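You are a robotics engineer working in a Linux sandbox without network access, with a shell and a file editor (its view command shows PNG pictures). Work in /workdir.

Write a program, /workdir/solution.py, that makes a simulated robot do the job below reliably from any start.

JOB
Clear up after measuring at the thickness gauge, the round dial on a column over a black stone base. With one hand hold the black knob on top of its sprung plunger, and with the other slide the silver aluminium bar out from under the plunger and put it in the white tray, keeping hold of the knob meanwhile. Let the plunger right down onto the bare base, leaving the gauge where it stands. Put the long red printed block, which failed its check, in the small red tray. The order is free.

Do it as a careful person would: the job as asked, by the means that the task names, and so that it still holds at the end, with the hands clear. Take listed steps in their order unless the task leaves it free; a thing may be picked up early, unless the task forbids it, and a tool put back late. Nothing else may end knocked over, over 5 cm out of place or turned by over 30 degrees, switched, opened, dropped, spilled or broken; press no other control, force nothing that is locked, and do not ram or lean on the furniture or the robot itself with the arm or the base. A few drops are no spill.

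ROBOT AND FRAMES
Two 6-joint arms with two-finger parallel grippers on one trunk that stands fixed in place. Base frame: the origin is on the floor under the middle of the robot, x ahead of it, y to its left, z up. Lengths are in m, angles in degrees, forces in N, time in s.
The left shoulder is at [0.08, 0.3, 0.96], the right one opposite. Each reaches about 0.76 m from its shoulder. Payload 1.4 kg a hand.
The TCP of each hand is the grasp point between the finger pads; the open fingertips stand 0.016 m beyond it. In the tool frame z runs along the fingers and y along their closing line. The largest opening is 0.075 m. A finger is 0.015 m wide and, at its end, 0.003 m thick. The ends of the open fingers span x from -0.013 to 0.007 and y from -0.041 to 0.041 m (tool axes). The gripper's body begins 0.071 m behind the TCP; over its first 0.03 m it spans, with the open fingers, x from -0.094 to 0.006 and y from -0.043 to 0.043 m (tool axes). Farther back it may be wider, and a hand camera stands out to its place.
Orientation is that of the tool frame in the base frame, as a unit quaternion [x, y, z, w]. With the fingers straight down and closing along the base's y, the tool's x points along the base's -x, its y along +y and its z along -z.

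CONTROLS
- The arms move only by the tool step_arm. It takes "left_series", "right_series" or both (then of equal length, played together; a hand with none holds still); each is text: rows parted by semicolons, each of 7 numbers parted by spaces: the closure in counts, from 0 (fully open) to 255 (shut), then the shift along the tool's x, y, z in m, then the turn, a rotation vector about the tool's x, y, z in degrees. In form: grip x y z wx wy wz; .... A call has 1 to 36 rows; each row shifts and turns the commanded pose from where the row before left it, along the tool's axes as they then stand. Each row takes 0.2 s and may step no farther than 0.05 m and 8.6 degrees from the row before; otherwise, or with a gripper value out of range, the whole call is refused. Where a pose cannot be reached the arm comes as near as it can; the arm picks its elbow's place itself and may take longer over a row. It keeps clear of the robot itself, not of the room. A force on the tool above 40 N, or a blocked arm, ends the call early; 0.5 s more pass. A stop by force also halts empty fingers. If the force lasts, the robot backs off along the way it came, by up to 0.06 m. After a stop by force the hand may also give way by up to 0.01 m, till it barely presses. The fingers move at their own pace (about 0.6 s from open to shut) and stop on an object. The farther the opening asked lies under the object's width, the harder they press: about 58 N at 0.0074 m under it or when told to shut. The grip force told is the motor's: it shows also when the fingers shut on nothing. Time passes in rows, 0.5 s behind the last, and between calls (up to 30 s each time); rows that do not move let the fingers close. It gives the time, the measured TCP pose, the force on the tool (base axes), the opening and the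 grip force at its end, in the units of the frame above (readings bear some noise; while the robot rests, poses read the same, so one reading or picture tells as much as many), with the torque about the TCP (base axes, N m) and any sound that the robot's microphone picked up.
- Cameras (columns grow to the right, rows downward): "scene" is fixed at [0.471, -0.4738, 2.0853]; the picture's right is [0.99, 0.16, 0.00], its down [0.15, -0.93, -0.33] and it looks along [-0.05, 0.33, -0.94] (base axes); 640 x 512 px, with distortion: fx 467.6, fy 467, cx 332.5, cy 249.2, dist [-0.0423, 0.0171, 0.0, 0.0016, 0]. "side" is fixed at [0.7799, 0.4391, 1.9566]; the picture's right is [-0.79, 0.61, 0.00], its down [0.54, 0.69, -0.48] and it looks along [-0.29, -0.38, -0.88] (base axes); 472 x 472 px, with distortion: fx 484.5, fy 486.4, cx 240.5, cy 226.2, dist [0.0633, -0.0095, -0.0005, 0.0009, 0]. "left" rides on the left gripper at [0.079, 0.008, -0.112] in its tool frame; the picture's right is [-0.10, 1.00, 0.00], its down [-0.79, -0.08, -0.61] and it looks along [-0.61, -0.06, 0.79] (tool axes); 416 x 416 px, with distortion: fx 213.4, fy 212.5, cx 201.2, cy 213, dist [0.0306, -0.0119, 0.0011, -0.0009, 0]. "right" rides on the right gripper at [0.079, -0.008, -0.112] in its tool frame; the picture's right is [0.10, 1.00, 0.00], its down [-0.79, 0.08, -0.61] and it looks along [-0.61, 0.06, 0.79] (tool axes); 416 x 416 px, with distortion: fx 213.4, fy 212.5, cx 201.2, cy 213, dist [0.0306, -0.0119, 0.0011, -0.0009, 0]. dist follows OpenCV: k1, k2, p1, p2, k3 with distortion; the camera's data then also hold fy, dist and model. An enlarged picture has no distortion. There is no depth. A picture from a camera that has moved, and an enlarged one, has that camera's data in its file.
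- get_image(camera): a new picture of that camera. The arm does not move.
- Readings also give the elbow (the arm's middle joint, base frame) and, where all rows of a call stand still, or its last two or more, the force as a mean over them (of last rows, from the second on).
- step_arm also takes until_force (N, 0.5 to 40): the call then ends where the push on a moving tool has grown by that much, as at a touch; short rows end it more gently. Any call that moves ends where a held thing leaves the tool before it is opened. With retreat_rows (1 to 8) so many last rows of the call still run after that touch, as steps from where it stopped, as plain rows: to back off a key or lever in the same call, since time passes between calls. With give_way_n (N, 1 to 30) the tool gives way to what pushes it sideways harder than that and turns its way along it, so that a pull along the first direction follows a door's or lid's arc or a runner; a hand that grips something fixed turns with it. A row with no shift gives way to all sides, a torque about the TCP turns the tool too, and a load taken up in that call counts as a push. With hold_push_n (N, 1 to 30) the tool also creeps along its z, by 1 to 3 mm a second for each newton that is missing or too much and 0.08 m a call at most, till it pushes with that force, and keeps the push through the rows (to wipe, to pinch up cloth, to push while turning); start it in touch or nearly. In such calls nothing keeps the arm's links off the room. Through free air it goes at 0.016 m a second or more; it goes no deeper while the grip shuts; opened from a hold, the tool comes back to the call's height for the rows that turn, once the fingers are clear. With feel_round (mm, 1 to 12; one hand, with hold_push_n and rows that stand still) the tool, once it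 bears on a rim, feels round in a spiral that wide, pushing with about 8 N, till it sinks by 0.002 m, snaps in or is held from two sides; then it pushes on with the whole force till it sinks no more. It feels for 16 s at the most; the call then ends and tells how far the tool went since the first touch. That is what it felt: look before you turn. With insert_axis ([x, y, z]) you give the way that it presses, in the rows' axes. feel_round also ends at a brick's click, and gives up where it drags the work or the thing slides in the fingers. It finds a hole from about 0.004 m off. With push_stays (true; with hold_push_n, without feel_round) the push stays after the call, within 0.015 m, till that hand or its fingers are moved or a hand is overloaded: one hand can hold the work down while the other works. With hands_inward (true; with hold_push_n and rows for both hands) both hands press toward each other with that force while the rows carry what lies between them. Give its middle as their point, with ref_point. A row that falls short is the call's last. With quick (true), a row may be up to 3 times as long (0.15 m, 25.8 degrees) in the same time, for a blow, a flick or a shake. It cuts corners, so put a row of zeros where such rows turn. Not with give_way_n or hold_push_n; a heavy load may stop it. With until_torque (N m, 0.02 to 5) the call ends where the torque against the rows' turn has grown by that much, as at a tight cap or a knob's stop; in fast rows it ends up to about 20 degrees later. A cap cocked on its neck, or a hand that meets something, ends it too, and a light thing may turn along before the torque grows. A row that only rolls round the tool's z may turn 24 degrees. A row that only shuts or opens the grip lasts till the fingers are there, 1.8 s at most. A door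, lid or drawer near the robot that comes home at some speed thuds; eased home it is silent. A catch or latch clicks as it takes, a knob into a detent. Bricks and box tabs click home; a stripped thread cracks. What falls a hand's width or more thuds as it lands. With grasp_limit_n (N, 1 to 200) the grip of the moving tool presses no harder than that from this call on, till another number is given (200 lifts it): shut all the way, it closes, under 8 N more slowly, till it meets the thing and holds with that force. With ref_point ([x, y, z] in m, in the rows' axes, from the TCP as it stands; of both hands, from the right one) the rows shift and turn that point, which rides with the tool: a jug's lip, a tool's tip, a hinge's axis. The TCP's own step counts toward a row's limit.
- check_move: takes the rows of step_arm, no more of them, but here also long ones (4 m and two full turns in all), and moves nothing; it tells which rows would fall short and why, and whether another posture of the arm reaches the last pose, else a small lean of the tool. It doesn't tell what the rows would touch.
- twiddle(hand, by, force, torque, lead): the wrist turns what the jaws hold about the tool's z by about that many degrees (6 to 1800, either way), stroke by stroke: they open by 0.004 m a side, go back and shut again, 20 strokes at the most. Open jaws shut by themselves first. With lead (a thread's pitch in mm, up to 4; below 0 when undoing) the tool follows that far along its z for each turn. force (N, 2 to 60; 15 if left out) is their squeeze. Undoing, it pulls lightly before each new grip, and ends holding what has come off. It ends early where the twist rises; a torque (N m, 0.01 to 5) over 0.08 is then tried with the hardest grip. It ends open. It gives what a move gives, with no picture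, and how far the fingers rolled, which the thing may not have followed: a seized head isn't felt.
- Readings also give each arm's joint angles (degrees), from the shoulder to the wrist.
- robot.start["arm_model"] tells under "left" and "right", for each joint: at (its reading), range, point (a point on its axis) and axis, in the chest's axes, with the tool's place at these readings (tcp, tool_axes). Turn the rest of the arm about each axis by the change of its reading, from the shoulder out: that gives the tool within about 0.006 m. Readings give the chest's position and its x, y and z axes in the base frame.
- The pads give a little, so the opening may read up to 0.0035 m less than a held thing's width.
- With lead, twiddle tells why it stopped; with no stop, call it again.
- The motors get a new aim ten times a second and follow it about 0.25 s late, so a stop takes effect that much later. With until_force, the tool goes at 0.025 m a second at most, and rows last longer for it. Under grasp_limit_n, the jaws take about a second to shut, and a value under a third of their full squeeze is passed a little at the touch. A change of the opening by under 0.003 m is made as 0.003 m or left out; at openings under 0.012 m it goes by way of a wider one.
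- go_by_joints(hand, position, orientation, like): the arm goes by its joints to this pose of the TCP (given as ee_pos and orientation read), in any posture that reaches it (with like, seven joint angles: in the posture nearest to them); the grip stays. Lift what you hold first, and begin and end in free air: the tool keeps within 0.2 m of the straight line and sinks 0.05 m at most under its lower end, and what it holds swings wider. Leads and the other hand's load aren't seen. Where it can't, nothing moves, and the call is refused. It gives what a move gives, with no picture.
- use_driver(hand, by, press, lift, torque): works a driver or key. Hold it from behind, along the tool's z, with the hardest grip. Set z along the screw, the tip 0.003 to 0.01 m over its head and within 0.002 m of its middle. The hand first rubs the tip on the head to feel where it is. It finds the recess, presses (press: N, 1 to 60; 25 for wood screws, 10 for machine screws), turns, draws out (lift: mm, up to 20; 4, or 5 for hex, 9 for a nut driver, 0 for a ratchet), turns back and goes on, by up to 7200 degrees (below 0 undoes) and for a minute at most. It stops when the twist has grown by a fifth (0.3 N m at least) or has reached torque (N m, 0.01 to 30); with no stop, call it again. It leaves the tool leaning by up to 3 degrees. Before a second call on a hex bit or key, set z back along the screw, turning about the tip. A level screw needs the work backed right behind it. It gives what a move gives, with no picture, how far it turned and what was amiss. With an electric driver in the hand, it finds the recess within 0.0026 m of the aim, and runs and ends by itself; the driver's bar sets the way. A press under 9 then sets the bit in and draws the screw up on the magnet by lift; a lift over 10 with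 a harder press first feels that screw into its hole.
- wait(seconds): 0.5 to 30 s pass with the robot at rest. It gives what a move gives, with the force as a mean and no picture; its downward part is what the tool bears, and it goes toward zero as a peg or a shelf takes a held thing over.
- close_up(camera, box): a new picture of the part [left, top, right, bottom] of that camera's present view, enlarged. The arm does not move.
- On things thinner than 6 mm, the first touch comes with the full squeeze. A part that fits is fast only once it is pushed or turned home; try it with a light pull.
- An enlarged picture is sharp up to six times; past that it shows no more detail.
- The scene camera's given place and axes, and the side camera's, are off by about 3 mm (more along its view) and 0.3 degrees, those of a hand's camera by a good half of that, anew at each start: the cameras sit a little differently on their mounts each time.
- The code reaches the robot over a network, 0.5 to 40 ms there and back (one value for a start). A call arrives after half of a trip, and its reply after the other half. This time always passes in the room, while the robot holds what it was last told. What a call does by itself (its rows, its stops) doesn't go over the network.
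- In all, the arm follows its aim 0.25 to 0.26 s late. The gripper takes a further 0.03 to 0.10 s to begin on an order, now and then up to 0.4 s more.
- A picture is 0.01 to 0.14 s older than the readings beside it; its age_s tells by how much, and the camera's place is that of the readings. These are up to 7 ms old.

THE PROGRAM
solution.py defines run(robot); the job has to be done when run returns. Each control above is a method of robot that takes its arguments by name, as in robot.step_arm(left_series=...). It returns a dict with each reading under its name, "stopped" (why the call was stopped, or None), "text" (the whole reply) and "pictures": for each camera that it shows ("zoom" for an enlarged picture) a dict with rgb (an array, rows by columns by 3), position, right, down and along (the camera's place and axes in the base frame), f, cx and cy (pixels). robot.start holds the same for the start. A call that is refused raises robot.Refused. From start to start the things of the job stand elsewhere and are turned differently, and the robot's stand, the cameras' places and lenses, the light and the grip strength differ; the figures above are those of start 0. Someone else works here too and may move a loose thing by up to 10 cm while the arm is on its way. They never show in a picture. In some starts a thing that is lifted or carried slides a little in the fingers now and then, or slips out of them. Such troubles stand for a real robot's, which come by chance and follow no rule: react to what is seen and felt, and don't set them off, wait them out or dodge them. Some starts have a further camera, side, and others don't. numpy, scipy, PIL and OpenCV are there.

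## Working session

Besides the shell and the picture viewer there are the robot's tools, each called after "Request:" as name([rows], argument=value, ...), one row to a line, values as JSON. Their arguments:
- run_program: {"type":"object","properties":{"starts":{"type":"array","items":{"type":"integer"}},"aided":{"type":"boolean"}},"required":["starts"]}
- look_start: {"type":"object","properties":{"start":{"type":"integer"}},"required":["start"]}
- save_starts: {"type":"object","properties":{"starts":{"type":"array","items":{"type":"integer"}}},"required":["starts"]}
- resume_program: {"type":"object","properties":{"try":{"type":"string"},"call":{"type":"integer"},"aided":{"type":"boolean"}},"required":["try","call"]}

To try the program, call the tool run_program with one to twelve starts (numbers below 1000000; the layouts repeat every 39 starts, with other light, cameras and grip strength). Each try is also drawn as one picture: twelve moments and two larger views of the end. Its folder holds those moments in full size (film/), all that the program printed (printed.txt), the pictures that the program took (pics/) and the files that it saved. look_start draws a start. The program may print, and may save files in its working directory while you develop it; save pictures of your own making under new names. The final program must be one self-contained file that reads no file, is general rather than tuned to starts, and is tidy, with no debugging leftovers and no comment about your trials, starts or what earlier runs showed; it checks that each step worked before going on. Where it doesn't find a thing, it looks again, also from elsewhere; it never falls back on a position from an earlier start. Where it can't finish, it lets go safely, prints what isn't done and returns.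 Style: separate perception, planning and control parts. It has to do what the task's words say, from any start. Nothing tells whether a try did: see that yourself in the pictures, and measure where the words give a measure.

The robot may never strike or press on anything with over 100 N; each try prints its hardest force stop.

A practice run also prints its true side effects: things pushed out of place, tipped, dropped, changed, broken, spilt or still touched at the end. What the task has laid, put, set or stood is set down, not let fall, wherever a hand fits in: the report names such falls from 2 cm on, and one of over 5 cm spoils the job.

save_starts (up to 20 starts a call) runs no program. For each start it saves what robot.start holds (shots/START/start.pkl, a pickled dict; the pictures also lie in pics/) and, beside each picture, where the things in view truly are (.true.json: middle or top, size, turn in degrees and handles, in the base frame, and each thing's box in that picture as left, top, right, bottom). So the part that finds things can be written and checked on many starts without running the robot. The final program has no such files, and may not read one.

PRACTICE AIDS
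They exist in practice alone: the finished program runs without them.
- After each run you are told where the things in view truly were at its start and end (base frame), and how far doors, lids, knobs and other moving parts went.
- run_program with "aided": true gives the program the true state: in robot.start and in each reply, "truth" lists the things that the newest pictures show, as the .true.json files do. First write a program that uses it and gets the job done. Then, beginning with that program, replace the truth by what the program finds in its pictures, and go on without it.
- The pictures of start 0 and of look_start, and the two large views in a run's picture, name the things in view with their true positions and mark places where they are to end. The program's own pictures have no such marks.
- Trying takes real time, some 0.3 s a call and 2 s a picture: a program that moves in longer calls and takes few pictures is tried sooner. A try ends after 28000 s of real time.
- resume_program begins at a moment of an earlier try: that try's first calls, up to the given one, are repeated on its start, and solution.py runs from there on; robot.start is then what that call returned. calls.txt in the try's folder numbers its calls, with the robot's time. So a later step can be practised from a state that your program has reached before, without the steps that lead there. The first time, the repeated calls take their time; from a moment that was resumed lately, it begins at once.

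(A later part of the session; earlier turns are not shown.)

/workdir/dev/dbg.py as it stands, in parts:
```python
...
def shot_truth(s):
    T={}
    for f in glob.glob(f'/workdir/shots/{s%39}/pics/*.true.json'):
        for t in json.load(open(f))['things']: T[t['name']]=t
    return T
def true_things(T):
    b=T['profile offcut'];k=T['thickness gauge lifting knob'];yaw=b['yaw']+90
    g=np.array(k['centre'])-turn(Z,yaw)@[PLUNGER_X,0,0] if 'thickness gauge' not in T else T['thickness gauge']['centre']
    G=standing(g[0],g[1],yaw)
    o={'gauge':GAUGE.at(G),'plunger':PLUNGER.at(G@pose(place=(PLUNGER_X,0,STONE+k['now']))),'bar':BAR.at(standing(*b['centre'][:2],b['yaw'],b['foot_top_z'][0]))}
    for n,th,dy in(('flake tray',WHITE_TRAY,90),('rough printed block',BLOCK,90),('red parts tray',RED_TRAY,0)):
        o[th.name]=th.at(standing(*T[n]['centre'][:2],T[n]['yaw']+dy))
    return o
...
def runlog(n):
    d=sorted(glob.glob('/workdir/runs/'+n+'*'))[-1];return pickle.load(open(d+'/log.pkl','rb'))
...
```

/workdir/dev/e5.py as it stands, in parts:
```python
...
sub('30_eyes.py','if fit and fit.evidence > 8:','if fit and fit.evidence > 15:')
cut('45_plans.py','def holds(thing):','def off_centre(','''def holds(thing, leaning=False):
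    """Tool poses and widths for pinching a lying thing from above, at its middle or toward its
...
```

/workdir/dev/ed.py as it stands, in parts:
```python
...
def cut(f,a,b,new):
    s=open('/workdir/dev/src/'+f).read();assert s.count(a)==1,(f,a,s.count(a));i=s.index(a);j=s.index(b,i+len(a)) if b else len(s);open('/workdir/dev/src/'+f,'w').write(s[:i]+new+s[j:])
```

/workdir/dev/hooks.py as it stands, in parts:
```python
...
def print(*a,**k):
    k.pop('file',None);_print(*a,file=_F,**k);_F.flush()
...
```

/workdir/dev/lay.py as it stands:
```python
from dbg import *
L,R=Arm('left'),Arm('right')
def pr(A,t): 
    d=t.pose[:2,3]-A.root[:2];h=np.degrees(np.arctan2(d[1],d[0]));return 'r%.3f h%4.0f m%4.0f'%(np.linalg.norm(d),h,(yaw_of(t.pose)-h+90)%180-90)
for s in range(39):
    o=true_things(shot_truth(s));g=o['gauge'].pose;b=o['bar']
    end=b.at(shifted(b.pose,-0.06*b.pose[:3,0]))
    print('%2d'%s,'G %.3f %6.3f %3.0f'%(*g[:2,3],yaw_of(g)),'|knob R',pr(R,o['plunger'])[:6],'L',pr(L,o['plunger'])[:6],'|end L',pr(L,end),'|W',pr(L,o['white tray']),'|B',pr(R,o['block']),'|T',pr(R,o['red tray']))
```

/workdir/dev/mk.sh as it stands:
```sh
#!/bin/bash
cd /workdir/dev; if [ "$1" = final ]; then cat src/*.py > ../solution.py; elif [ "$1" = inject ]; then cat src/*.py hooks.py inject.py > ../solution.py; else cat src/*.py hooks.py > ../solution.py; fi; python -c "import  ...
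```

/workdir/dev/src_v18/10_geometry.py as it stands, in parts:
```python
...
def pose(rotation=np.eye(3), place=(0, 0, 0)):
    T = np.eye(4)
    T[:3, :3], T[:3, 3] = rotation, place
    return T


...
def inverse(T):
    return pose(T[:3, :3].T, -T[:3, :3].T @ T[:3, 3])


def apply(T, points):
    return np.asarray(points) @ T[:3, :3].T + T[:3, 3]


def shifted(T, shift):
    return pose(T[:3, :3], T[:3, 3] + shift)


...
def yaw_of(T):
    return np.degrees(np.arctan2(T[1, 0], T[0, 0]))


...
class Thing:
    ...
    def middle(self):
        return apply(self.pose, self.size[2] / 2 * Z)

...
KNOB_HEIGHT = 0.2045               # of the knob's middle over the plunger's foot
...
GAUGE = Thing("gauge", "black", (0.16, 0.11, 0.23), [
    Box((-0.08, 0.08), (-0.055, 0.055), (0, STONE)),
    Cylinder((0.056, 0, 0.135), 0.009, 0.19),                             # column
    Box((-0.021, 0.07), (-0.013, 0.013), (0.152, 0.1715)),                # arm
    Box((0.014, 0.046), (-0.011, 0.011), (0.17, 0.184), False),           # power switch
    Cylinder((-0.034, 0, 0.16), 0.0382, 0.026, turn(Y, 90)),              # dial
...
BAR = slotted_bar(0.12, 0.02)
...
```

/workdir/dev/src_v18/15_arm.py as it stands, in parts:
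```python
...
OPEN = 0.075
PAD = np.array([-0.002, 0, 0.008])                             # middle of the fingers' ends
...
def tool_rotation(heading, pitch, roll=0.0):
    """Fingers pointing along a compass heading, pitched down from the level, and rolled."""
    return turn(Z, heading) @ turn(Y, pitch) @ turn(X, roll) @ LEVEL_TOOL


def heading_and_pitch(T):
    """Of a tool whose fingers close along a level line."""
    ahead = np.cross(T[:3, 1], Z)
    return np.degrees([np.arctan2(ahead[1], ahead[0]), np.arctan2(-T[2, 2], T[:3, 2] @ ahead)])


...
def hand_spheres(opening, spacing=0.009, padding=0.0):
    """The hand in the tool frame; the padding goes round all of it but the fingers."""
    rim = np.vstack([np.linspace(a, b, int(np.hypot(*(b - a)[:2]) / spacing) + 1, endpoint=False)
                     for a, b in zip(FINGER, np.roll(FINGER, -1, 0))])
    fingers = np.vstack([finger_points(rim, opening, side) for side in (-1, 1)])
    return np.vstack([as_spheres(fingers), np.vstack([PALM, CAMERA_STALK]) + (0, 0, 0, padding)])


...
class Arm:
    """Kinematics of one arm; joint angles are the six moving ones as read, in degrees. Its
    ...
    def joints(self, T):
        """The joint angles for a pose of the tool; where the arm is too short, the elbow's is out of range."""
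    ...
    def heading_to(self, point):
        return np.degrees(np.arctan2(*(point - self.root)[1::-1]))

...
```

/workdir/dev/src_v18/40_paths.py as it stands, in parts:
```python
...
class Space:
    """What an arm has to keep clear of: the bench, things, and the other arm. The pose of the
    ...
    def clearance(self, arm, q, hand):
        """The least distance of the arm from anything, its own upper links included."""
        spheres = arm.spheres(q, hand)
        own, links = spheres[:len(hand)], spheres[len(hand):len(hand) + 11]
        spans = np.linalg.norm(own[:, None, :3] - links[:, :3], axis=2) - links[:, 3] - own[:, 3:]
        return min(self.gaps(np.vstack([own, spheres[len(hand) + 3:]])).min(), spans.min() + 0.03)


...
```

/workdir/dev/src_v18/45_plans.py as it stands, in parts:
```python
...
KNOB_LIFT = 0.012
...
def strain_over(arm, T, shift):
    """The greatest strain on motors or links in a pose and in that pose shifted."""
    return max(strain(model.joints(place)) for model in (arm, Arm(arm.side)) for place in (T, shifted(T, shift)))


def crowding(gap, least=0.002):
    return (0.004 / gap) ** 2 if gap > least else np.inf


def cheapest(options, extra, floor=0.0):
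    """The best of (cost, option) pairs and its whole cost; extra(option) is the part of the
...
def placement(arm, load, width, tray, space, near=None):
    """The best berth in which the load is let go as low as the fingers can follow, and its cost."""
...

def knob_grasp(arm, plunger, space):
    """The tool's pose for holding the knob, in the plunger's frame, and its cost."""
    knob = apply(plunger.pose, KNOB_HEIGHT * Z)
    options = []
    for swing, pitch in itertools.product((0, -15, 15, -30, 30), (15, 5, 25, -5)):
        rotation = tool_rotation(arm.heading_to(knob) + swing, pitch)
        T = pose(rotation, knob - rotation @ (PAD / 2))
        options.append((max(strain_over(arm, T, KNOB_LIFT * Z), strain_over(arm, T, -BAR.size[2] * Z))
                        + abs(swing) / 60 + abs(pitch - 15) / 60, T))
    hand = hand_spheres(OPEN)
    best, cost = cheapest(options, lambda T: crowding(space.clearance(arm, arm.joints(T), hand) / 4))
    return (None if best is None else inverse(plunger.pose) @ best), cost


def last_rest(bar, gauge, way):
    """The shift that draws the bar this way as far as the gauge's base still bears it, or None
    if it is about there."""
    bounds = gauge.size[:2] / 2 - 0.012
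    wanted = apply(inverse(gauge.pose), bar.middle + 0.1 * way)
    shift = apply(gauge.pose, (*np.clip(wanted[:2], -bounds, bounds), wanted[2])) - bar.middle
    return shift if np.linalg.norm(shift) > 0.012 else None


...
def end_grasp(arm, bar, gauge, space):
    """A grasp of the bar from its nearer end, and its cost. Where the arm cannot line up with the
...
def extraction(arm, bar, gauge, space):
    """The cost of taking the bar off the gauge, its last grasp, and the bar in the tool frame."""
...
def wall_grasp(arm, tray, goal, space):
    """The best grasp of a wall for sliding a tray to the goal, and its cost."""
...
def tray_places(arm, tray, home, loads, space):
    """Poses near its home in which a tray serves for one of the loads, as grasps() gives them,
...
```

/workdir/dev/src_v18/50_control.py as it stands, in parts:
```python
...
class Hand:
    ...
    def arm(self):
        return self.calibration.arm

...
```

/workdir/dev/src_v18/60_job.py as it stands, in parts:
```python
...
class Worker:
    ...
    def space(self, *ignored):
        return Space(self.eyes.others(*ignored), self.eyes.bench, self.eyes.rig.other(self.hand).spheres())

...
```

```bash
cd /workdir/dev; export OMP_NUM_THREADS=1; python lay.py 2>&1 | cut -c1-170; grep -h "Not done" ../runs/02[01]_start79[037]/printed.txt
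```

```text
 0 G 0.530 -0.020   0 |knob R r0.519 L r0.542 |end L r0.508 h -29 m -61 |W r0.495 h   1 m  74 |B r0.434 h  -3 m  86 |T r0.559 h -20 m -49
 1 G 0.580  0.030   0 |knob R r0.588 L r0.557 |end L r0.531 h -22 m -68 |W r0.516 h  -1 m  18 |B r0.597 h  20 m -65 |T r0.667 h   2 m -69
 2 G 0.530 -0.020   0 |knob R r0.519 L r0.542 |end L r0.508 h -29 m -61 |W r0.543 h -11 m  -1 |B r0.567 h   3 m  -2 |T r0.564 h -11 m -53
 3 G 0.530 -0.020   0 |knob R r0.519 L r0.542 |end L r0.508 h -29 m -61 |W r0.494 h  -5 m  34 |B r0.617 h   5 m -88 |T r0.478 h  -9 m  13
 4 G 0.580 -0.320   0 |knob R r0.487 L r0.788 |end L r0.738 h -48 m -42 |W r0.783 h -35 m -78 |B r0.631 h -27 m   9 |T r0.696 h -36 m  36
 5 G 0.530  0.080   0 |knob R r0.579 L r0.489 |end L r0.467 h -19 m -71 |W r0.503 h   0 m  63 |B r0.507 h   3 m  87 |T r0.424 h  -3 m  -3
 6 G 0.530  0.080   0 |knob R r0.579 L r0.489 |end L r0.467 h -19 m -71 |W r0.502 h  -3 m  81 |B r0.500 h  26 m  22 |T r0.548 h -10 m  61
 7 G 0.530 -0.370   0 |knob R r0.443 L r0.800 |end L r0.745 h -54 m -36 |W r0.790 h -41 m -52 |B r0.673 h -26 m -28 |T r0.681 h -38 m  54
 8 G 0.530  0.030   0 |knob R r0.548 L r0.514 |end L r0.485 h -24 m -66 |W r0.531 h  -8 m  37 |B r0.489 h  16 m  -0 |T r0.532 h  -9 m -60
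 9 G 0.530  0.030   0 |knob R r0.548 L r0.514 |end L r0.485 h -24 m -66 |W r0.540 h  -6 m  67 |B r0.538 h  10 m  60 |T r0.510 h -19 m  36
10 G 0.537 -0.354 -45 |knob R r0.455 L r0.777 |end L r0.774 h -49 m -86 |W r0.897 h -37 m  22 |B r0.364 h -39 m  55 |T r0.512 h -50 m  34
11 G 0.530  0.030   0 |knob R r0.548 L r0.514 |end L r0.485 h -24 m -66 |W r0.576 h  -9 m  66 |B r0.586 h  21 m -64 |T r0.518 h -11 m -67
12 G 0.530  0.030   0 |knob R r0.548 L r0.514 |end L r0.485 h -24 m -66 |W r0.579 h   5 m   7 |B r0.493 h  10 m  80 |T r0.485 h  -7 m   1
13 G 0.679 -0.424 -45 |knob R r0.604 L r0.920 |end L r0.922 h -45 m -90 |W r0.941 h -35 m  16 |B r0.519 h -48 m  -1 |T r0.665 h -48 m   1
14 G 0.530 -0.020   0 |knob R r0.519 L r0.542 |end L r0.508 h -29 m -61 |W r0.465 h   2 m  13 |B r0.526 h  10 m  -2 |T r0.528 h -19 m   6
15 G 0.530  0.080   0 |knob R r0.579 L r0.489 |end L r0.467 h -19 m -71 |W r0.473 h  10 m -32 |B r0.620 h  20 m -80 |T r0.487 h  -3 m -72
16 G 0.580  0.080   0 |knob R r0.618 L r0.534 |end L r0.514 h -17 m -73 |W r0.506 h  12 m   5 |B r0.528 h  12 m  37 |T r0.645 h   9 m  68
17 G 0.630 -0.370   0 |knob R r0.542 L r0.859 |end L r0.809 h -48 m -42 |W r0.704 h -32 m  41 |B r0.739 h -29 m -38 |T r0.690 h -40 m -23
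18 G 0.530  0.030   0 |knob R r0.548 L r0.514 |end L r0.485 h -24 m -66 |W r0.631 h -10 m -82 |B r0.520 h  16 m -58 |T r0.551 h   4 m -61
19 G 0.530 -0.020   0 |knob R r0.519 L r0.542 |end L r0.508 h -29 m -61 |W r0.526 h  -7 m  13 |B r0.588 h  -5 m  79 |T r0.550 h   6 m   9
20 G 0.530  0.030   0 |knob R r0.548 L r0.514 |end L r0.485 h -24 m -66 |W r0.506 h  10 m  69 |B r0.481 h   7 m  51 |T r0.473 h  -6 m  62
21 G 0.530  0.030   0 |knob R r0.548 L r0.514 |end L r0.485 h -24 m -66 |W r0.506 h  12 m  -5 |B r0.637 h  14 m  -3 |T r0.610 h  -2 m -18
22 G 0.580  0.030   0 |knob R r0.588 L r0.557 |end L r0.531 h -22 m -68 |W r0.620 h   7 m  21 |B r0.521 h  15 m   8 |T r0.594 h -11 m -43
23 G 0.580  0.030   0 |knob R r0.588 L r0.557 |end L r0.531 h -22 m -68 |W r0.585 h   7 m  87 |B r0.595 h   8 m  16 |T r0.645 h  -7 m  -5
24 G 0.580  0.030   0 |knob R r0.588 L r0.557 |end L r0.531 h -22 m -68 |W r0.564 h  -8 m  61 |B r0.561 h  15 m -11 |T r0.613 h -12 m -23
25 G 0.530  0.030   0 |knob R r0.548 L r0.514 |end L r0.485 h -24 m -66 |W r0.484 h   5 m  29 |B r0.448 h  17 m  50 |T r0.582 h   4 m -11
26 G 0.530 -0.020   0 |knob R r0.519 L r0.542 |end L r0.508 h -29 m -61 |W r0.459 h  -2 m  64 |B r0.527 h   9 m -68 |T r0.569 h -10 m  -6
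27 G 0.580  0.030   0 |knob R r0.588 L r0.557 |end L r0.531 h -22 m -68 |W r0.556 h  -1 m  41 |B r0.536 h   8 m   5 |T r0.626 h -12 m -44
28 G 0.530 -0.020   0 |knob R r0.519 L r0.542 |end L r0.508 h -29 m -61 |W r0.519 h   1 m  -9 |B r0.495 h   9 m -85 |T r0.564 h -12 m -84
29 G 0.530  0.080   0 |knob R r0.579 L r0.489 |end L r0.467 h -19 m -71 |W r0.601 h  -5 m  34 |B r0.534 h  17 m -29 |T r0.549 h  -5 m  -3
30 G 0.608 -0.283 -45 |knob R r0.526 L r0.767 |end L r0.774 h -42 m  87 |W r0.819 h -29 m  22 |B r0.518 h -25 m  68 |T r0.410 h -52 m  43
31 G 0.530  0.030   0 |knob R r0.548 L r0.514 |end L r0.485 h -24 m -66 |W r0.484 h   0 m  15 |B r0.424 h  -3 m -73 |T r0.546 h  -1 m  13
32 G 0.580 -0.320   0 |knob R r0.487 L r0.788 |end L r0.738 h -48 m -42 |W r0.647 h -32 m  53 |B r0.538 h -23 m -30 |T r0.718 h -35 m  59
33 G 0.530  0.030   0 |knob R r0.548 L r0.514 |end L r0.485 h -24 m -66 |W r0.566 h  -4 m -25 |B r0.465 h   2 m -59 |T r0.543 h -13 m -53
34 G 0.530 -0.020   0 |knob R r0.519 L r0.542 |end L r0.508 h -29 m -61 |W r0.561 h  -2 m -76 |B r0.564 h  12 m  62 |T r0.563 h  -8 m  68
35 G 0.580  0.080   0 |knob R r0.618 L r0.534 |end L r0.514 h -17 m -73 |W r0.494 h  -8 m -75 |B r0.493 h  11 m -74 |T r0.563 h -12 m -77
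36 G 0.580  0.080   0 |knob R r0.618 L r0.534 |end L r0.514 h -17 m -73 |W r0.629 h  11 m  -8 |B r0.679 h  10 m -40 |T r0.599 h  -1 m -64
37 G 0.530  0.030   0 |knob R r0.548 L r0.514 |end L r0.485 h -24 m -66 |W r0.489 h  11 m  10 |B r0.512 h  16 m -29 |T r0.478 h -19 m  33
38 G 0.580 -0.020   0 |knob R r0.562 L r0.583 |end L r0.552 h -27 m -63 |W r0.605 h  -1 m  12 |B r0.663 h   3 m  47 |T r0.637 h  -6 m -14
Not done: clearing the gauge, because the hands cannot reach both the knob and the bar.
Not done: clearing the gauge, because the hands cannot reach both the knob and the bar.
Not done: putting the block in the red tray, because the block is out of reach.
Not done: clearing the gauge, because the hands cannot reach both the knob and the bar.
```

```bash
cd /workdir/dev; export OMP_NUM_THREADS=1; cat dbg.py; grep -n "KNOB_WIDTH\|KNOB_HEIGHT\|^STONE\|^BENCH\|PLUNGER_X" src/10_geometry.py; sed -n '/^GAUGE/,/^RED_TRAY/p' src/10_geometry.py; cat > /tmp/far.py <<'E'
from dbg import *
L,R=Arm('left'),Arm('right')
for s in (10,30,13,17):
    o=true_things(shot_truth(s));g=o['gauge'];bench=g.pose@pose(place=-GAUGE.size[0]/2*X)
    sp=lambda *ig:Space([t for n,t in o.items() if n not in ig],bench)
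    knob=apply(o['plunger'].pose,KNOB_HEIGHT*Z)
    print('==',s,'knob',knob.round(3),'W',o['white tray'].middle.round(3),'%.0f'%yaw_of(o['white tray'].pose),'rR %.3f'%np.linalg.norm((o['white tray'].middle-R.root)[:2]))
    for tip in (0.004,0.008,0.012,0.016):
        row=[]
        for pitch in (-5,-10,-15,-20,-25):
            rot=tool_rotation(L.heading_to(knob),pitch);T=pose(rot,knob-rot@np.array([-0.002,0,tip]))
            row.append('%5.1f/%3.0f'%(min(L.joints(shifted(T,d*Z))[2] for d in (0.012,-0.02)),1e3*sp('plunger').clearance(L,L.joints(T),hand_spheres(OPEN))))
        print(' tip',tip,row)
    gr,c=end_grasp(R,o['bar'],g,sp('bar'));print(' end R',c,gr and heading_and_pitch(o['bar'].pose@gr.tool).round())
    c,gr,load=extraction(R,o['bar'],g,sp('bar','white tray'));print(' extraction',c)
    if gr:
        print(' placement',placement(R,load,gr.width,o['white tray'],sp('bar'))[1])
        pl=[(c,T) for c,T in tray_places(R,o['white tray'],o['white tray'].pose,[(0,gr,load)],sp('bar','white tray')) if c<np.inf]
        print(' places',len(pl),sorted('%.1f'%(c+wall_grasp(R,o['white tray'],T,sp('white tray'))[1]/4) for c,T in pl)[:5])
E
PYTHONPATH=. python /tmp/far.py
```

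```text
import sys,json,glob,pickle,time,os
import numpy as np,cv2
np.set_printoptions(precision=4,suppress=True,linewidth=170)
def source(upto='99'):
    return ''.join(open(f).read() for f in sorted(glob.glob('/workdir/dev/src/*.py')) if os.path.basename(f)[:2]<=upto)
exec(compile(source(),'solution_src','exec'),globals())
def loadpic(f):
    f=f.rsplit('.',1)[0] if f.endswith(('.png','.json')) else f
    d=json.load(open(f+'.json'));d['rgb']=cv2.imread(f+'.png')[:,:,::-1].copy();return Picture(d)
def draw(pic,things,blockers=(),scale=2,im=None,col=(0,255,0)):
    if im is None:
        im=pic.rgb[:,:,::-1].copy();im[pic.covered>0]=(im[pic.covered>0]*0.7+np.array([70,30,0])).astype(np.uint8)
        im=cv2.resize(im,None,fx=scale,fy=scale,interpolation=cv2.INTER_CUBIC)
    if things:
        uv=Fit(pic,things,[],blockers).linearised(np.zeros(0),4)[0]
        for u,v in (uv+0.5)*scale-0.5: cv2.circle(im,(int(round(u*16)),int(round(v*16))),int(8*scale),col,-1,cv2.LINE_AA,4)
    return im
def grid(ims,cols,out,size=None):
    if size: ims=[cv2.resize(i,None,fx=size/max(i.shape[:2]),fy=size/max(i.shape[:2]),interpolation=cv2.INTER_AREA) for i in ims]
    h=max(i.shape[0] for i in ims);w=max(i.shape[1] for i in ims)
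    ims=[np.pad(i,((0,h-i.shape[0]),(0,w-i.shape[1]),(0,0))) for i in ims]
    while len(ims)%cols: ims.append(np.zeros_like(ims[0]))
    cv2.imwrite(out,np.vstack([np.hstack(ims[i:i+cols]) for i in range(0,len(ims),cols)]))
def shot_truth(s):
    T={}
    for f in glob.glob(f'/workdir/shots/{s%39}/pics/*.true.json'):
        for t in json.load(open(f))['things']: T[t['name']]=t
    return T
def true_things(T):
    b=T['profile offcut'];k=T['thickness gauge lifting knob'];yaw=b['yaw']+90
    g=np.array(k['centre'])-turn(Z,yaw)@[PLUNGER_X,0,0] if 'thickness gauge' not in T else T['thickness gauge']['centre']
    G=standing(g[0],g[1],yaw)
    o={'gauge':GAUGE.at(G),'plunger':PLUNGER.at(G@pose(place=(PLUNGER_X,0,STONE+k['now']))),'bar':BAR.at(standing(*b['centre'][:2],b['yaw'],b['foot_top_z'][0]))}
    for n,th,dy in(('flake tray',WHITE_TRAY,90),('rough printed block',BLOCK,90),('red parts tray',RED_TRAY,0)):
        o[th.name]=th.at(standing(*T[n]['centre'][:2],T[n]['yaw']+dy))
    return o
KINDS={k.name:k for k in(GAUGE,PLUNGER,BAR,BLOCK,WHITE_TRAY,RED_TRAY,FINGERS)}
def runlog(n):
    d=sorted(glob.glob('/workdir/runs/'+n+'*'))[-1];return pickle.load(open(d+'/log.pkl','rb'))
def fitpic(e):
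    p=Picture(dict(rgb=cv2.imdecode(e['rgb'],1),position=e['eye'],right=e['axes'][0],down=e['axes'][1],along=e['axes'][2],f=e['f'],cx=e['centre'][0]+.5,cy=e['centre'][1]+.5));p.covered=cv2.imdecode(e['cov'],0);return p
th_=lambda l:[KINDS[n].at(T) for n,T in l]
def gam(im,g=0.6): return (255*(im/255.)**g).astype(np.uint8)
TN={'gauge':'thickness gauge','plunger':'thickness gauge lifting knob','bar':'profile offcut','white tray':'flake tray','block':'rough printed block','red tray':'red parts tray'}
def tru(e,name):
    for t in e['truth'] or []:
        if t['name']==TN[name]: return t
def refit(e,sub={}):
    g=lambda l:[sub.get(n,KINDS.get(n)).at(T) for n,T in l]
    return Fit(fitpic(e),g(e['start']),[Freedoms(*f) for f in e['fr']],g(e['bl'])).solved()
27:BENCH = 0.86                       # height of the bench top
349:STONE = 0.04                       # height of the gauge's base
350:PLUNGER_X = -0.033
351:KNOB_HEIGHT = 0.2045               # of the knob's middle over the plunger's foot
352:KNOB_WIDTH = 0.022
361:PLUNGER = Thing("plunger", "black", (KNOB_WIDTH, KNOB_WIDTH, 0.214), [
364:    Cylinder((0, 0, KNOB_HEIGHT), 0.0109, 0.018)])
GAUGE = Thing("gauge", "black", (0.16, 0.11, 0.23), [
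    Box((-0.08, 0.08), (-0.055, 0.055), (0, STONE)),
    Cylinder((0.056, 0, 0.135), 0.009, 0.19),                             # column
    Box((-0.021, 0.07), (-0.013, 0.013), (0.152, 0.1715)),                # arm
    Box((0.014, 0.046), (-0.011, 0.011), (0.17, 0.184), False),           # power switch
    Cylinder((-0.034, 0, 0.16), 0.0382, 0.026, turn(Y, 90)),              # dial
    Box((-0.0478, -0.047), (-0.0265, 0.0265), (0.16, 0.182)),             # display
    Box((-0.053, -0.047), (-0.009, 0.009), (0.137, 0.149), False)])       # zero button
PLUNGER = Thing("plunger", "black", (KNOB_WIDTH, KNOB_WIDTH, 0.214), [
    Cylinder((0, 0, 0.0015), 0.004, 0.003),
    Cylinder((0, 0, 0.1), 0.0023, 0.192),
    Cylinder((0, 0, KNOB_HEIGHT), 0.0109, 0.018)])
BAR = slotted_bar(0.12, 0.02)
BLOCK, BLOCK_ON_SIDE = block(0.07, 0.04, 0.025), block(0.07, 0.025, 0.04)
TRAY_WALL, TRAY_FLOOR = 0.0023, 0.003
WHITE_TRAY = tray("white tray", "pale", (0.13, 0.11, 0.0396), 0.0018, 0.0098, 0.0023, False)
RED_TRAY = tray("red tray", "red", (0.08, 0.056, 0.026), TRAY_WALL, 0.0057, 0.0022, True)Traceback (most recent call last):
  File "/tmp/far.py", line 1, in <module>
    from dbg import *
  File "/workdir/dev/dbg.py", line 2, in <module>
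    import numpy as np,cv2
ModuleNotFoundError: No module named 'cv2'
```

```bash
cd /workdir/dev; export OMP_NUM_THREADS=1; PYTHONPATH=.:$PYTHONPATH python /tmp/far.py
```

```text
== 10 knob [ 0.514 -0.331  1.124] W [ 0.774 -0.243  0.88 ] -15 rR 0.716
 tip 0.004 [' -0.0/ 56', '  3.8/ 58', '  6.4/ 57', '  7.7/ 55', '  7.8/ 51']
 tip 0.008 ['  1.8/ 57', '  5.6/ 58', '  8.2/ 57', '  9.5/ 54', '  9.6/ 51']
 tip 0.012 ['  3.5/ 58', '  7.4/ 59', ' 10.0/ 57', ' 11.3/ 54', ' 11.3/ 50']
 tip 0.016 ['  5.3/ 59', '  9.2/ 59', ' 11.8/ 57', ' 13.1/ 54', ' 13.1/ 49']
 end R 2.23439197035068 [45. 32.]
 extraction 2.7611108491634795
 placement inf
 places 84 ['2.6', '2.7', '2.8', '2.9', '3.0']
== 30 knob [ 0.585 -0.26   1.124] W [ 0.779 -0.093  0.88 ] 173 rR 0.748
 tip 0.004 ['  4.2/ 58', '  8.0/ 58', ' 10.6/ 56', ' 12.0/ 52', ' 12.1/ 42']
 tip 0.008 ['  6.0/ 59', '  9.8/ 59', ' 12.4/ 56', ' 14.6/ 53', ' 17.1/ 45']
 tip 0.012 ['  7.7/ 60', ' 11.6/ 59', ' 20.8/ 57', ' 28.0/ 53', ' 28.2/ 49']
 tip 0.016 ['  9.5/ 61', ' 13.3/ 60', ' 29.7/ 57', ' 33.9/ 54', ' 34.0/ 50']
 end R 1.1269654667083728 [45. 28.]
 extraction 1.635225045434925
 placement inf
 places 23 ['4.6', '4.9', '5.5', '5.8', '6.1']
== 13 knob [ 0.656 -0.401  1.124] W [ 0.827 -0.245  0.88 ] -19 rR 0.769
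 tip 0.004 ['-71.4/ 61', '-67.5/ 64', '-65.0/ 67', '-64.0/ 69', '-64.5/ 70']
 tip 0.008 ['-69.1/ 61', '-65.2/ 65', '-62.7/ 67', '-61.8/ 69', '-62.3/ 70']
 tip 0.012 ['-66.9/ 62', '-62.9/ 65', '-60.4/ 68', '-59.5/ 69', '-60.1/ 71']
 tip 0.016 ['-64.6/ 62', '-60.6/ 65', '-58.2/ 68', '-57.3/ 70', '-57.9/ 71']
 end R 1.2450144616727994 [45. 28.]
 extraction 2.1451102672924183
 placement inf
 places 5 ['7.4', 'inf', 'inf', 'inf', 'inf']
== 17 knob [ 0.597 -0.37   1.124] W [ 0.656 -0.075  0.88 ] -171 rR 0.637
 tip 0.004 ['-38.8/ 66', '-34.9/ 69', '-32.4/ 70', '-31.2/ 72', '-31.5/ 72']
 tip 0.008 ['-36.7/ 67', '-32.8/ 69', '-30.3/ 71', '-29.2/ 72', '-29.5/ 72']
 tip 0.012 ['-34.6/ 67', '-30.7/ 69', '-28.2/ 71', '-27.1/ 72', '-27.4/ 72']
 tip 0.016 ['-32.6/ 67', '-28.6/ 70', '-26.1/ 71', '-25.1/ 72', '-25.4/ 72']
 end R 6.42209729105759 [-73.  24.]
 extraction 10.416475269428464
 placement 1.0259497002309497
 places 17 ['1.5', '1.5', '1.5', '1.5', '1.5']
```

```bash
cd /workdir/dev; cat > /tmp/e.py <<'E'
from ed import *
cut('45_plans.py','def knob_grasp(','def last_rest(','''def knob_grasp(arm, plunger, space):
    """The tool's pose for holding the knob, in the plunger's frame, and its cost. At the farthest
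    reach the hand points upward and takes the knob with the fingertips."""
    knob = apply(plunger.pose, KNOB_HEIGHT * Z)
    options = []
    for swing, pitch, short in itertools.product((0, -15, 15, -30, 30), (15, 5, 25, -5, -21), (0, 0.006, 0.008, 0.01)):
        rotation = tool_rotation(arm.heading_to(knob) + swing, pitch)
        T = pose(rotation, knob - rotation @ (PAD / 2 + short * Z))
        options.append((max(strain_over(arm, T, KNOB_LIFT * Z), strain_over(arm, T, -BAR.size[2] * Z))
                        + abs(swing) / 60 + abs(pitch - 15) / 60 + short / 0.002, T))
    hand = hand_spheres(OPEN)
    best, cost = cheapest(options, lambda T: crowding(space.clearance(arm, arm.joints(T), hand) / 4))
    return (None if best is None else inverse(plunger.pose) @ best), cost


''')
E
PYTHONPATH=.:$PYTHONPATH python /tmp/e.py; ./mk.sh
```

```text
2658 ../solution.py
```

Request:
run_program(starts=[498,537], aided=true)

```text
start 498: the program ran to its end; ended at 450 s after 234 calls; force stops 0; side effects: none; picture: runs/026_start498/film.png
truly, at the start (base frame, m): thickness gauge lifting knob middle [0.585, -0.26, 1.087], slid to 0.0195 (shut 0.0, open 0.04); profile offcut middle [0.596, -0.257, 0.91], turned -135.0 degrees; flake tray middle [0.779, -0.093, 0.88], turned 83.0 degrees; rough printed block middle [0.528, -0.522, 0.872], turned 133.0 degrees; red parts tray middle [0.31, -0.625, 0.873], turned 171.0 degrees; thickness gauge middle [0.608, -0.283, 0.975], turned -135.0 degrees; thickness gauge zero button middle [0.573, -0.248, 1.003], slid to -0.0 (shut 0.0, open 0.003); thickness gauge power switch middle [0.629, -0.304, 1.037], turned to -12.0 degrees (shut -12.0, open 12.0); printed knob middle [0.658,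 -0.544, 0.871], turned -135.0 degrees; assembly bench fittings drawer middle [0.761, -0.294, 0.745], slid to 0.0 (shut 0.0, open 0.33); ribbon roll middle [0.622, -0.622, 0.881], turned -135.0 degrees; assembly bench prints drawer middle [0.372, -0.683, 0.745], slid to 0.0 (shut 0.0, open 0.33); printed bracket middle [0.792, -0.41, 0.877], turned -135.0 degrees; layer-shifted test cube middle [0.749, -0.525, 0.87], turned -126.0 degrees; ribbon roll middle [0.559, -0.686, 0.881], turned -135.0 degrees; unfinished test cube middle [0.728, -0.573, 0.867], turned -117.0 degrees
truly, at the end (base frame, m): thickness gauge lifting knob middle [0.584, -0.259, 1.067], slid to -0.0 (shut 0.0, open 0.04); profile offcut middle [0.495, -0.373, 0.87], turned 151.0 degrees; flake tray middle [0.753, -0.119, 0.88], turned 72.0 degrees; rough printed block middle [0.31, -0.62, 0.876], turned 82.0 degrees; red parts tray middle [0.309, -0.625, 0.873], turned 171.0 degrees; thickness gauge zero button middle [0.572, -0.247, 1.003], slid to -0.0 (shut 0.0, open 0.003); thickness gauge power switch middle [0.629, -0.303, 1.037], turned to -12.0 degrees (shut -12.0, open 12.0); thickness gauge middle [0.608, -0.282, 0.975], turned -135.0 degrees; printed knob middle [0.658, -0.544, 0.871], turned -135.0 degrees
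truly, parts that move: thickness gauge lifting knob slides from 0 (shut) to 40 (open) mm: 19.5 at the start, -0 to 29.7 on the way, -0 at the end; thickness gauge zero button slides from 0 (shut) to 3 (open) mm: -0 at the start, -0 to -0 on the way, -0 at the end; thickness gauge power switch turns from -12 (shut) to 12 (open) degrees: -12 at the start, -12 to -12 on the way, -12 at the end; assembly bench fittings drawer slides from 0 (shut) to 330 (open) mm: 0 at the start, 0 to 0 on the way, 0 at the end; assembly bench prints drawer slides from 0 (shut) to 330 (open) mm: 0 at the start, 0 to 0 on the way, 0 at the end; tag printer print button slides from 0 (shut) to 3 (open) mm: -0 at the start, -0 to -0 on the way, -0 at the end; tag printer power switch turns from -12 (shut) to 12 (open) degrees: -12 at the start, -12 to -12 on the way, -12 at the end; second printed roller bearing slides from 0 (shut) to 6 (open) mm: 0 at the start, 0 to 0 on the way, 0 at the end
  23.1 the block is not where it was
  82.7 the right arm was stopped: stopped in row 7 (right hand): the held thing left the tool; th
 188.2 something is in the way of the right hand
 310.4 the right arm has no free way
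 310.4 the right arm has no free way
 310.4 the right arm has no free way
 310.4 the right arm has no free way
 310.4 the right arm has no free way
 310.4 the right arm has no free way
 310.4 the right arm has no free way
 310.4 the right arm has no free way
 310.4 the right arm has no free way
NOT DONE putting the bar in the white tray the right arm has no free way

start 537: the program ran to its end; ended at 358 s after 183 calls; force stops 0; side effects: none; picture: runs/026_start537/film.png
truly, at the start (base frame, m): thickness gauge lifting knob middle [0.585, -0.26, 1.087], slid to 0.0195 (shut 0.0, open 0.04); profile offcut middle [0.596, -0.257, 0.91], turned -135.0 degrees; flake tray middle [0.779, -0.093, 0.88], turned 83.0 degrees; rough printed block middle [0.528, -0.522, 0.872], turned 133.0 degrees; red parts tray middle [0.31, -0.625, 0.873], turned 171.0 degrees; thickness gauge middle [0.608, -0.283, 0.975], turned -135.0 degrees; thickness gauge zero button middle [0.573, -0.248, 1.003], slid to -0.0 (shut 0.0, open 0.003); thickness gauge power switch middle [0.629, -0.304, 1.037], turned to -12.0 degrees (shut -12.0, open 12.0); printed knob middle [0.658, -0.544, 0.871], turned -135.0 degrees; assembly bench fittings drawer middle [0.761, -0.294, 0.745], slid to 0.0 (shut 0.0, open 0.33); ribbon roll middle [0.622, -0.622, 0.881], turned -135.0 degrees; assembly bench prints drawer middle [0.372, -0.683, 0.745], slid to 0.0 (shut 0.0, open 0.33); printed bracket middle [0.792, -0.41, 0.877], turned -135.0 degrees; ribbon roll middle [0.559, -0.686, 0.881], turned -135.0 degrees; layer-shifted test cube middle [0.749, -0.525, 0.87], turned -126.0 degrees; unfinished test cube middle [0.728, -0.573, 0.867], turned -117.0 degrees
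truly, at the end (base frame, m): thickness gauge lifting knob middle [0.584, -0.258, 1.067], slid to -0.0 (shut 0.0, open 0.04); profile offcut middle [0.494, -0.371, 0.87], turned 150.0 degrees; flake tray middle [0.754, -0.115, 0.88], turned 72.0 degrees; rough printed block middle [0.314, -0.626, 0.876], turned 81.0 degrees; red parts tray middle [0.315, -0.625, 0.873], turned 169.0 degrees; thickness gauge zero button middle [0.572, -0.247, 1.003], slid to -0.0 (shut 0.0, open 0.003); thickness gauge power switch middle [0.628, -0.302, 1.037], turned to -12.0 degrees (shut -12.0, open 12.0); thickness gauge middle [0.607, -0.282, 0.975], turned -135.0 degrees; printed knob middle [0.658, -0.544, 0.871], turned -135.0 degrees; ribbon roll middle [0.622, -0.622, 0.881], turned -135.0 degrees
truly, parts that move: thickness gauge lifting knob slides from 0 (shut) to 40 (open) mm: 19.5 at the start, -0 to 30 on the way, -0 at the end; thickness gauge zero button slides from 0 (shut) to 3 (open) mm: -0 at the start, -0 to -0 on the way, -0 at the end; thickness gauge power switch turns from -12 (shut) to 12 (open) degrees: -12 at the start, -12 to -12 on the way, -12 at the end; assembly bench fittings drawer slides from 0 (shut) to 330 (open) mm: 0 at the start, 0 to 0 on the way, 0 at the end; assembly bench prints drawer slides from 0 (shut) to 330 (open) mm: 0 at the start, 0 to 0 on the way, 0 at the end; tag printer power switch turns from -12 (shut) to 12 (open) degrees: -12 at the start, -12 to -12 on the way, -12 at the end; second printed roller bearing slides from 0 (shut) to 6 (open) mm: 0 at the start, 0 to 0 on the way, 0 at the end; first printed roller bearing slides from 0 (shut) to 6 (open) mm: 0 at the start, 0 to 0 on the way, 0 at the end
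 208.7 the right arm has no free way
 208.7 the right arm has no free way
 208.7 the right arm has no free way
 208.7 the right arm has no free way
 208.7 the right arm has no free way
 208.7 the right arm has no free way
 208.7 the right arm has no free way
 208.7 the right arm has no free way
 208.7 the right arm has no free way
 208.7 the right arm has no free way
NOT DONE putting the bar in the white tray the right arm has no free way
```

```bash
cd /workdir/dev; export OMP_NUM_THREADS=1; grep -nE "hold_knob|look#.* l |grip l|creep l|settle l|plunger" ../runs/026_start537/log.txt | cut -c1-190 | head -30; cat > /tmp/q.py <<'E'
from dbg import *
for n in ('026_start537','026_start498'):
    F=[f for f in runlog(n)['follow'] if f[0]=='left' and f[7]==255]
    print(n);print(np.array([np.r_[f[1],f[3],f[8]] for f in F]).round(1))
E
PYTHONPATH=.:$PYTHONPATH python /tmp/q.py; sed -n '/^def along_outline/,/^$/p' src/10_geometry.py; sed -n '/^def is_over/,/^def bearers/p' src/*.py | head -40
```

```text
107: 135.5 hold_knob l 
109: 136.4 view l gauge,plunger,bar
111: 140.7   look#32 l gauge,plunger,bar 3 [0.58 0.72 0.73] [213  94 222] corr [  3.9   6.8 -17.9] [1.  3.9 1.4] own [-0.2 -0.  -0.4  0.5  0.2 -0.1 -0.6]
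112: 144.5   look#33 l gauge,plunger 2 [0.65 0.68] [270 122] corr [-4.1 -1.5 -2. ] [-0.3 -0.9 -0.9] own [0.1 0.2 0.  0.2]
113: 148.6   look#34 l gauge,plunger 2 [0.78 0.74] [168 156] corr [-0.2  0.2  1.6] [0.1 0.1 0.2] own [ 0.2  0.1 -0.  -0.2]
114: 148.6 align l gauge,plunger
115: 151.8    settle l 3 [ 0.7 -0.2 -2.3] -> [ 0.1  0.4 -0.1] 0.4
116: 151.8   look#35 l gauge,plunger 2 [0.78 0.73] [147 155] corr [ 0.5 -0.2 -0.7] [0.1 0.1 0.1] own [-0.  -0.1  0.  -0.1]
117: 156.9    grip l (20,) 21.3 16.6
122: 159.6 view r gauge,bar,plunger
123: 162.6   look#36 r gauge,bar,plunger 3 [0.7  0.42 0.53] [379  67  61] corr [-0.2 -2.7  2.8] [-0.4 -0.5 -0.6] own [-0.1  0.3 -0.7 -0.   0.2  0.1  0.6]
127: 169.1   look#37 r gauge,bar,plunger 3 [0.57 0.48 0.52] [392  44  55] corr [ 0.3 -0.8  0.3] [-0.4  0.6 -0.4] own [-0.1  0.2 -0.  -0.2 -0.2 -0.   0.1]
129: 169.1 align r gauge,bar,plunger
131: 176.6   look#38 r gauge,bar,plunger 3 [0.55 0.53 0.72] [386  34  34] corr [-0.3 -0.3 -0.6] [ 0.3 -0.1  0.4] own [ 0.1 -0.   0.1 -0.   0.1  0.1 -0.3]
132: 176.6 move_plunger l 
133: 180.9    settle l 2 [-0.  -0.1  6. ] -> [-0.9  0.6 -0.7] 0.5
134: 180.9    creep l 4 len 11 off [0.1 0.1 1.1 1. ] F [6.9, -6.6, 1.2]
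140: 182.6   look#39 r gauge,plunger 2 [0.63 0.66] [356  41] corr [-0.   0.2 -0.1] [ 0.2 -0.   0.2] own [-0.5 -0.1 -0.  -0.4]
145: 192.4   look#40 r gauge,bar,plunger 3 [0.6  0.57 0.5 ] [365  39  56] corr [-0.2  0.6  0.1] [ 0.  -0.1  0.1] own [-0.   0.3 -0.4 -0.2  0.2 -0.2  0.1]
147: 192.4 align r gauge,bar,plunger
149: 197.8   look#41 r gauge,bar,plunger 3 [0.56 0.57 0.51] [283  92  48] corr [ 0.3 -1.8  0.1] [-0.1 -0.3 -0.1] own [ 0.2  0.1  0.1 -0.2  0.1  0.2  0. ]
151: 199.1   look#42 r gauge,bar,plunger 3 [0.55 0.62 0.55] [294  63  48] corr [-0.1 -0.1 -0. ] [ 0.1 -0.1  0.1] own [ 0.   0.3  0.1 -0.3  0.1  0.1 -0.1]
156: 201.4   look#43 r gauge,plunger 2 [0.62 0.52] [312  49] corr [ 0.1 -0.   0.2] [-0.1 -0.1 -0. ] own [-0.9  0.1 -0.1  0.1]
246: 336.9 lower_plunger l 
247: 336.9 move_plunger l 
248: 345.5    settle l 3 [ 1.5 -1.7 -7.4] -> [ 1.9 -1.3 -6.1] 3.0
249: 345.5    creep l 9 len 35 off [0.6 0.8 0.5 0.5 1.1 2.5 2.4 2.5 2.5] F [11.7, -12.6, 2.1]
253: 350.4   look#54 l gauge,plunger 2 [0.61 0.68] [283  84] corr [ 1.9 -0.7 -1.3] [-0.1 -0.2  0.1] own [ 0.  -0.6  0.4  0.1]
026_start537
[[177.9  47.1  65.8  33.6 -33.2  89.6  -2.1  -8.3   8.8  -2. ]
 [178.9  47.1  65.9  32.1 -31.5  89.7  -2.1  -7.    7.8  -1.8]
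 [179.9  47.1  67.   29.7 -30.7  89.8  -2.1  -4.1   4.4  -0.6]
 [180.9  47.1  67.4  28.3 -29.9  89.7  -2.1   6.9  -6.6   1.2]
 [337.9  47.1  66.5  32.1 -33.   89.6  -2.   12.  -11.4  -0.4]
 [338.9  47.2  66.1  34.1 -34.7  89.6  -2.1   9.3 -10.9  -0.5]
 [339.8  47.1  65.8  36.4 -36.3  89.6  -2.    2.2  -0.9  -1.7]
 [340.8  47.1  65.7  38.2 -38.   89.6  -2.    6.1  -6.1  -0.9]
 [341.7  47.1  65.5  39.3 -39.4  89.6  -2.   12.8 -14.    2.9]
 [342.7  47.1  65.3  40.8 -41.7  89.6  -2.   14.  -15.8   1.5]
 [343.6  47.2  65.4  41.  -42.2  89.7  -2.    1.7  -3.3   1.2]
 [344.6  47.2  65.3  41.1 -42.1  89.7  -2.    0.8   0.    0.4]
 [345.5  47.2  65.4  41.  -42.2  89.7  -2.1  11.7 -12.6   2.1]]
026_start498
[[277.2  47.   65.3  34.7 -33.4  89.3  -2.2 -10.3   9.4  -1.6]
 [278.2  47.   65.4  33.6 -32.2  89.4  -2.2  -7.4   7.8  -1.4]
 [279.1  47.   65.6  33.  -32.2  89.4  -2.2  -1.6   0.8  -0.7]
 [280.1  47.   65.9  31.9 -31.4  89.4  -2.2  -1.7   1.7  -0.3]
 [429.9  47.1  65.6  34.5 -33.8  89.4  -2.2   9.5 -11.   -0.1]
 [430.9  47.   65.5  36.6 -35.8  89.4  -2.2   4.9  -6.5   0.3]
 [431.8  47.   65.4  37.8 -36.9  89.4  -2.2   5.2  -5.2  -0.2]
 [432.8  47.   65.4  39.1 -38.2  89.4  -2.2   5.7  -6.3  -0.7]
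 [433.7  47.   65.1  40.3 -39.3  89.4  -2.3  13.2 -15.4  -0.5]
 [434.7  47.   65.   41.1 -40.4  89.4  -2.3   2.5  -4.5   2.2]
 [435.6  47.   65.   41.3 -40.6  89.4  -2.2   7.   -7.1   2.8]
 [436.6  47.   65.   41.6 -41.2  89.4  -2.2   2.3  -4.5   3.2]
 [437.5  47.   65.1  41.6 -41.3  89.4  -2.1   1.   -1.4   2.2]]
def along_outline(half_x, half_y, radius, z, spacing):
    """Points and directions round a level rectangle with rounded corners (or a circle)."""
    samples = []
    cx, cy = half_x - radius, half_y - radius
    centres = np.array([(cx, cy, z), (-cx, cy, z), (-cx, -cy, z), (cx, -cy, z)])
    count = max(1, int(radius * np.pi / 2 / spacing))
    for k in range(4):
        angle = (k + (np.arange(count) + 0.5) / count) * np.pi / 2
        out = np.stack([np.cos(angle), np.sin(angle), 0 * angle], 1)
        samples.append(np.hstack([centres[k] + radius * out, np.cross(Z, out)]))
        side = radius * turn(Z, 90 * (k + 1))[:, 0]
        a, b = centres[k] + side, centres[(k + 1) % 4] + side
        if np.linalg.norm(b - a) > spacing:
            samples.append(along_line(a, b, spacing))
    return np.vstack(samples)

def is_over(thing, other):
    """Whether the middle of a thing is over the footprint of another."""
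    return bool((np.abs(apply(inverse(other.pose), thing.middle)[:2]) < other.size[:2] / 2).all())


def lies_on(thing, other):
    return thing.level and is_over(thing, other)


def bearers(thing, others):
```

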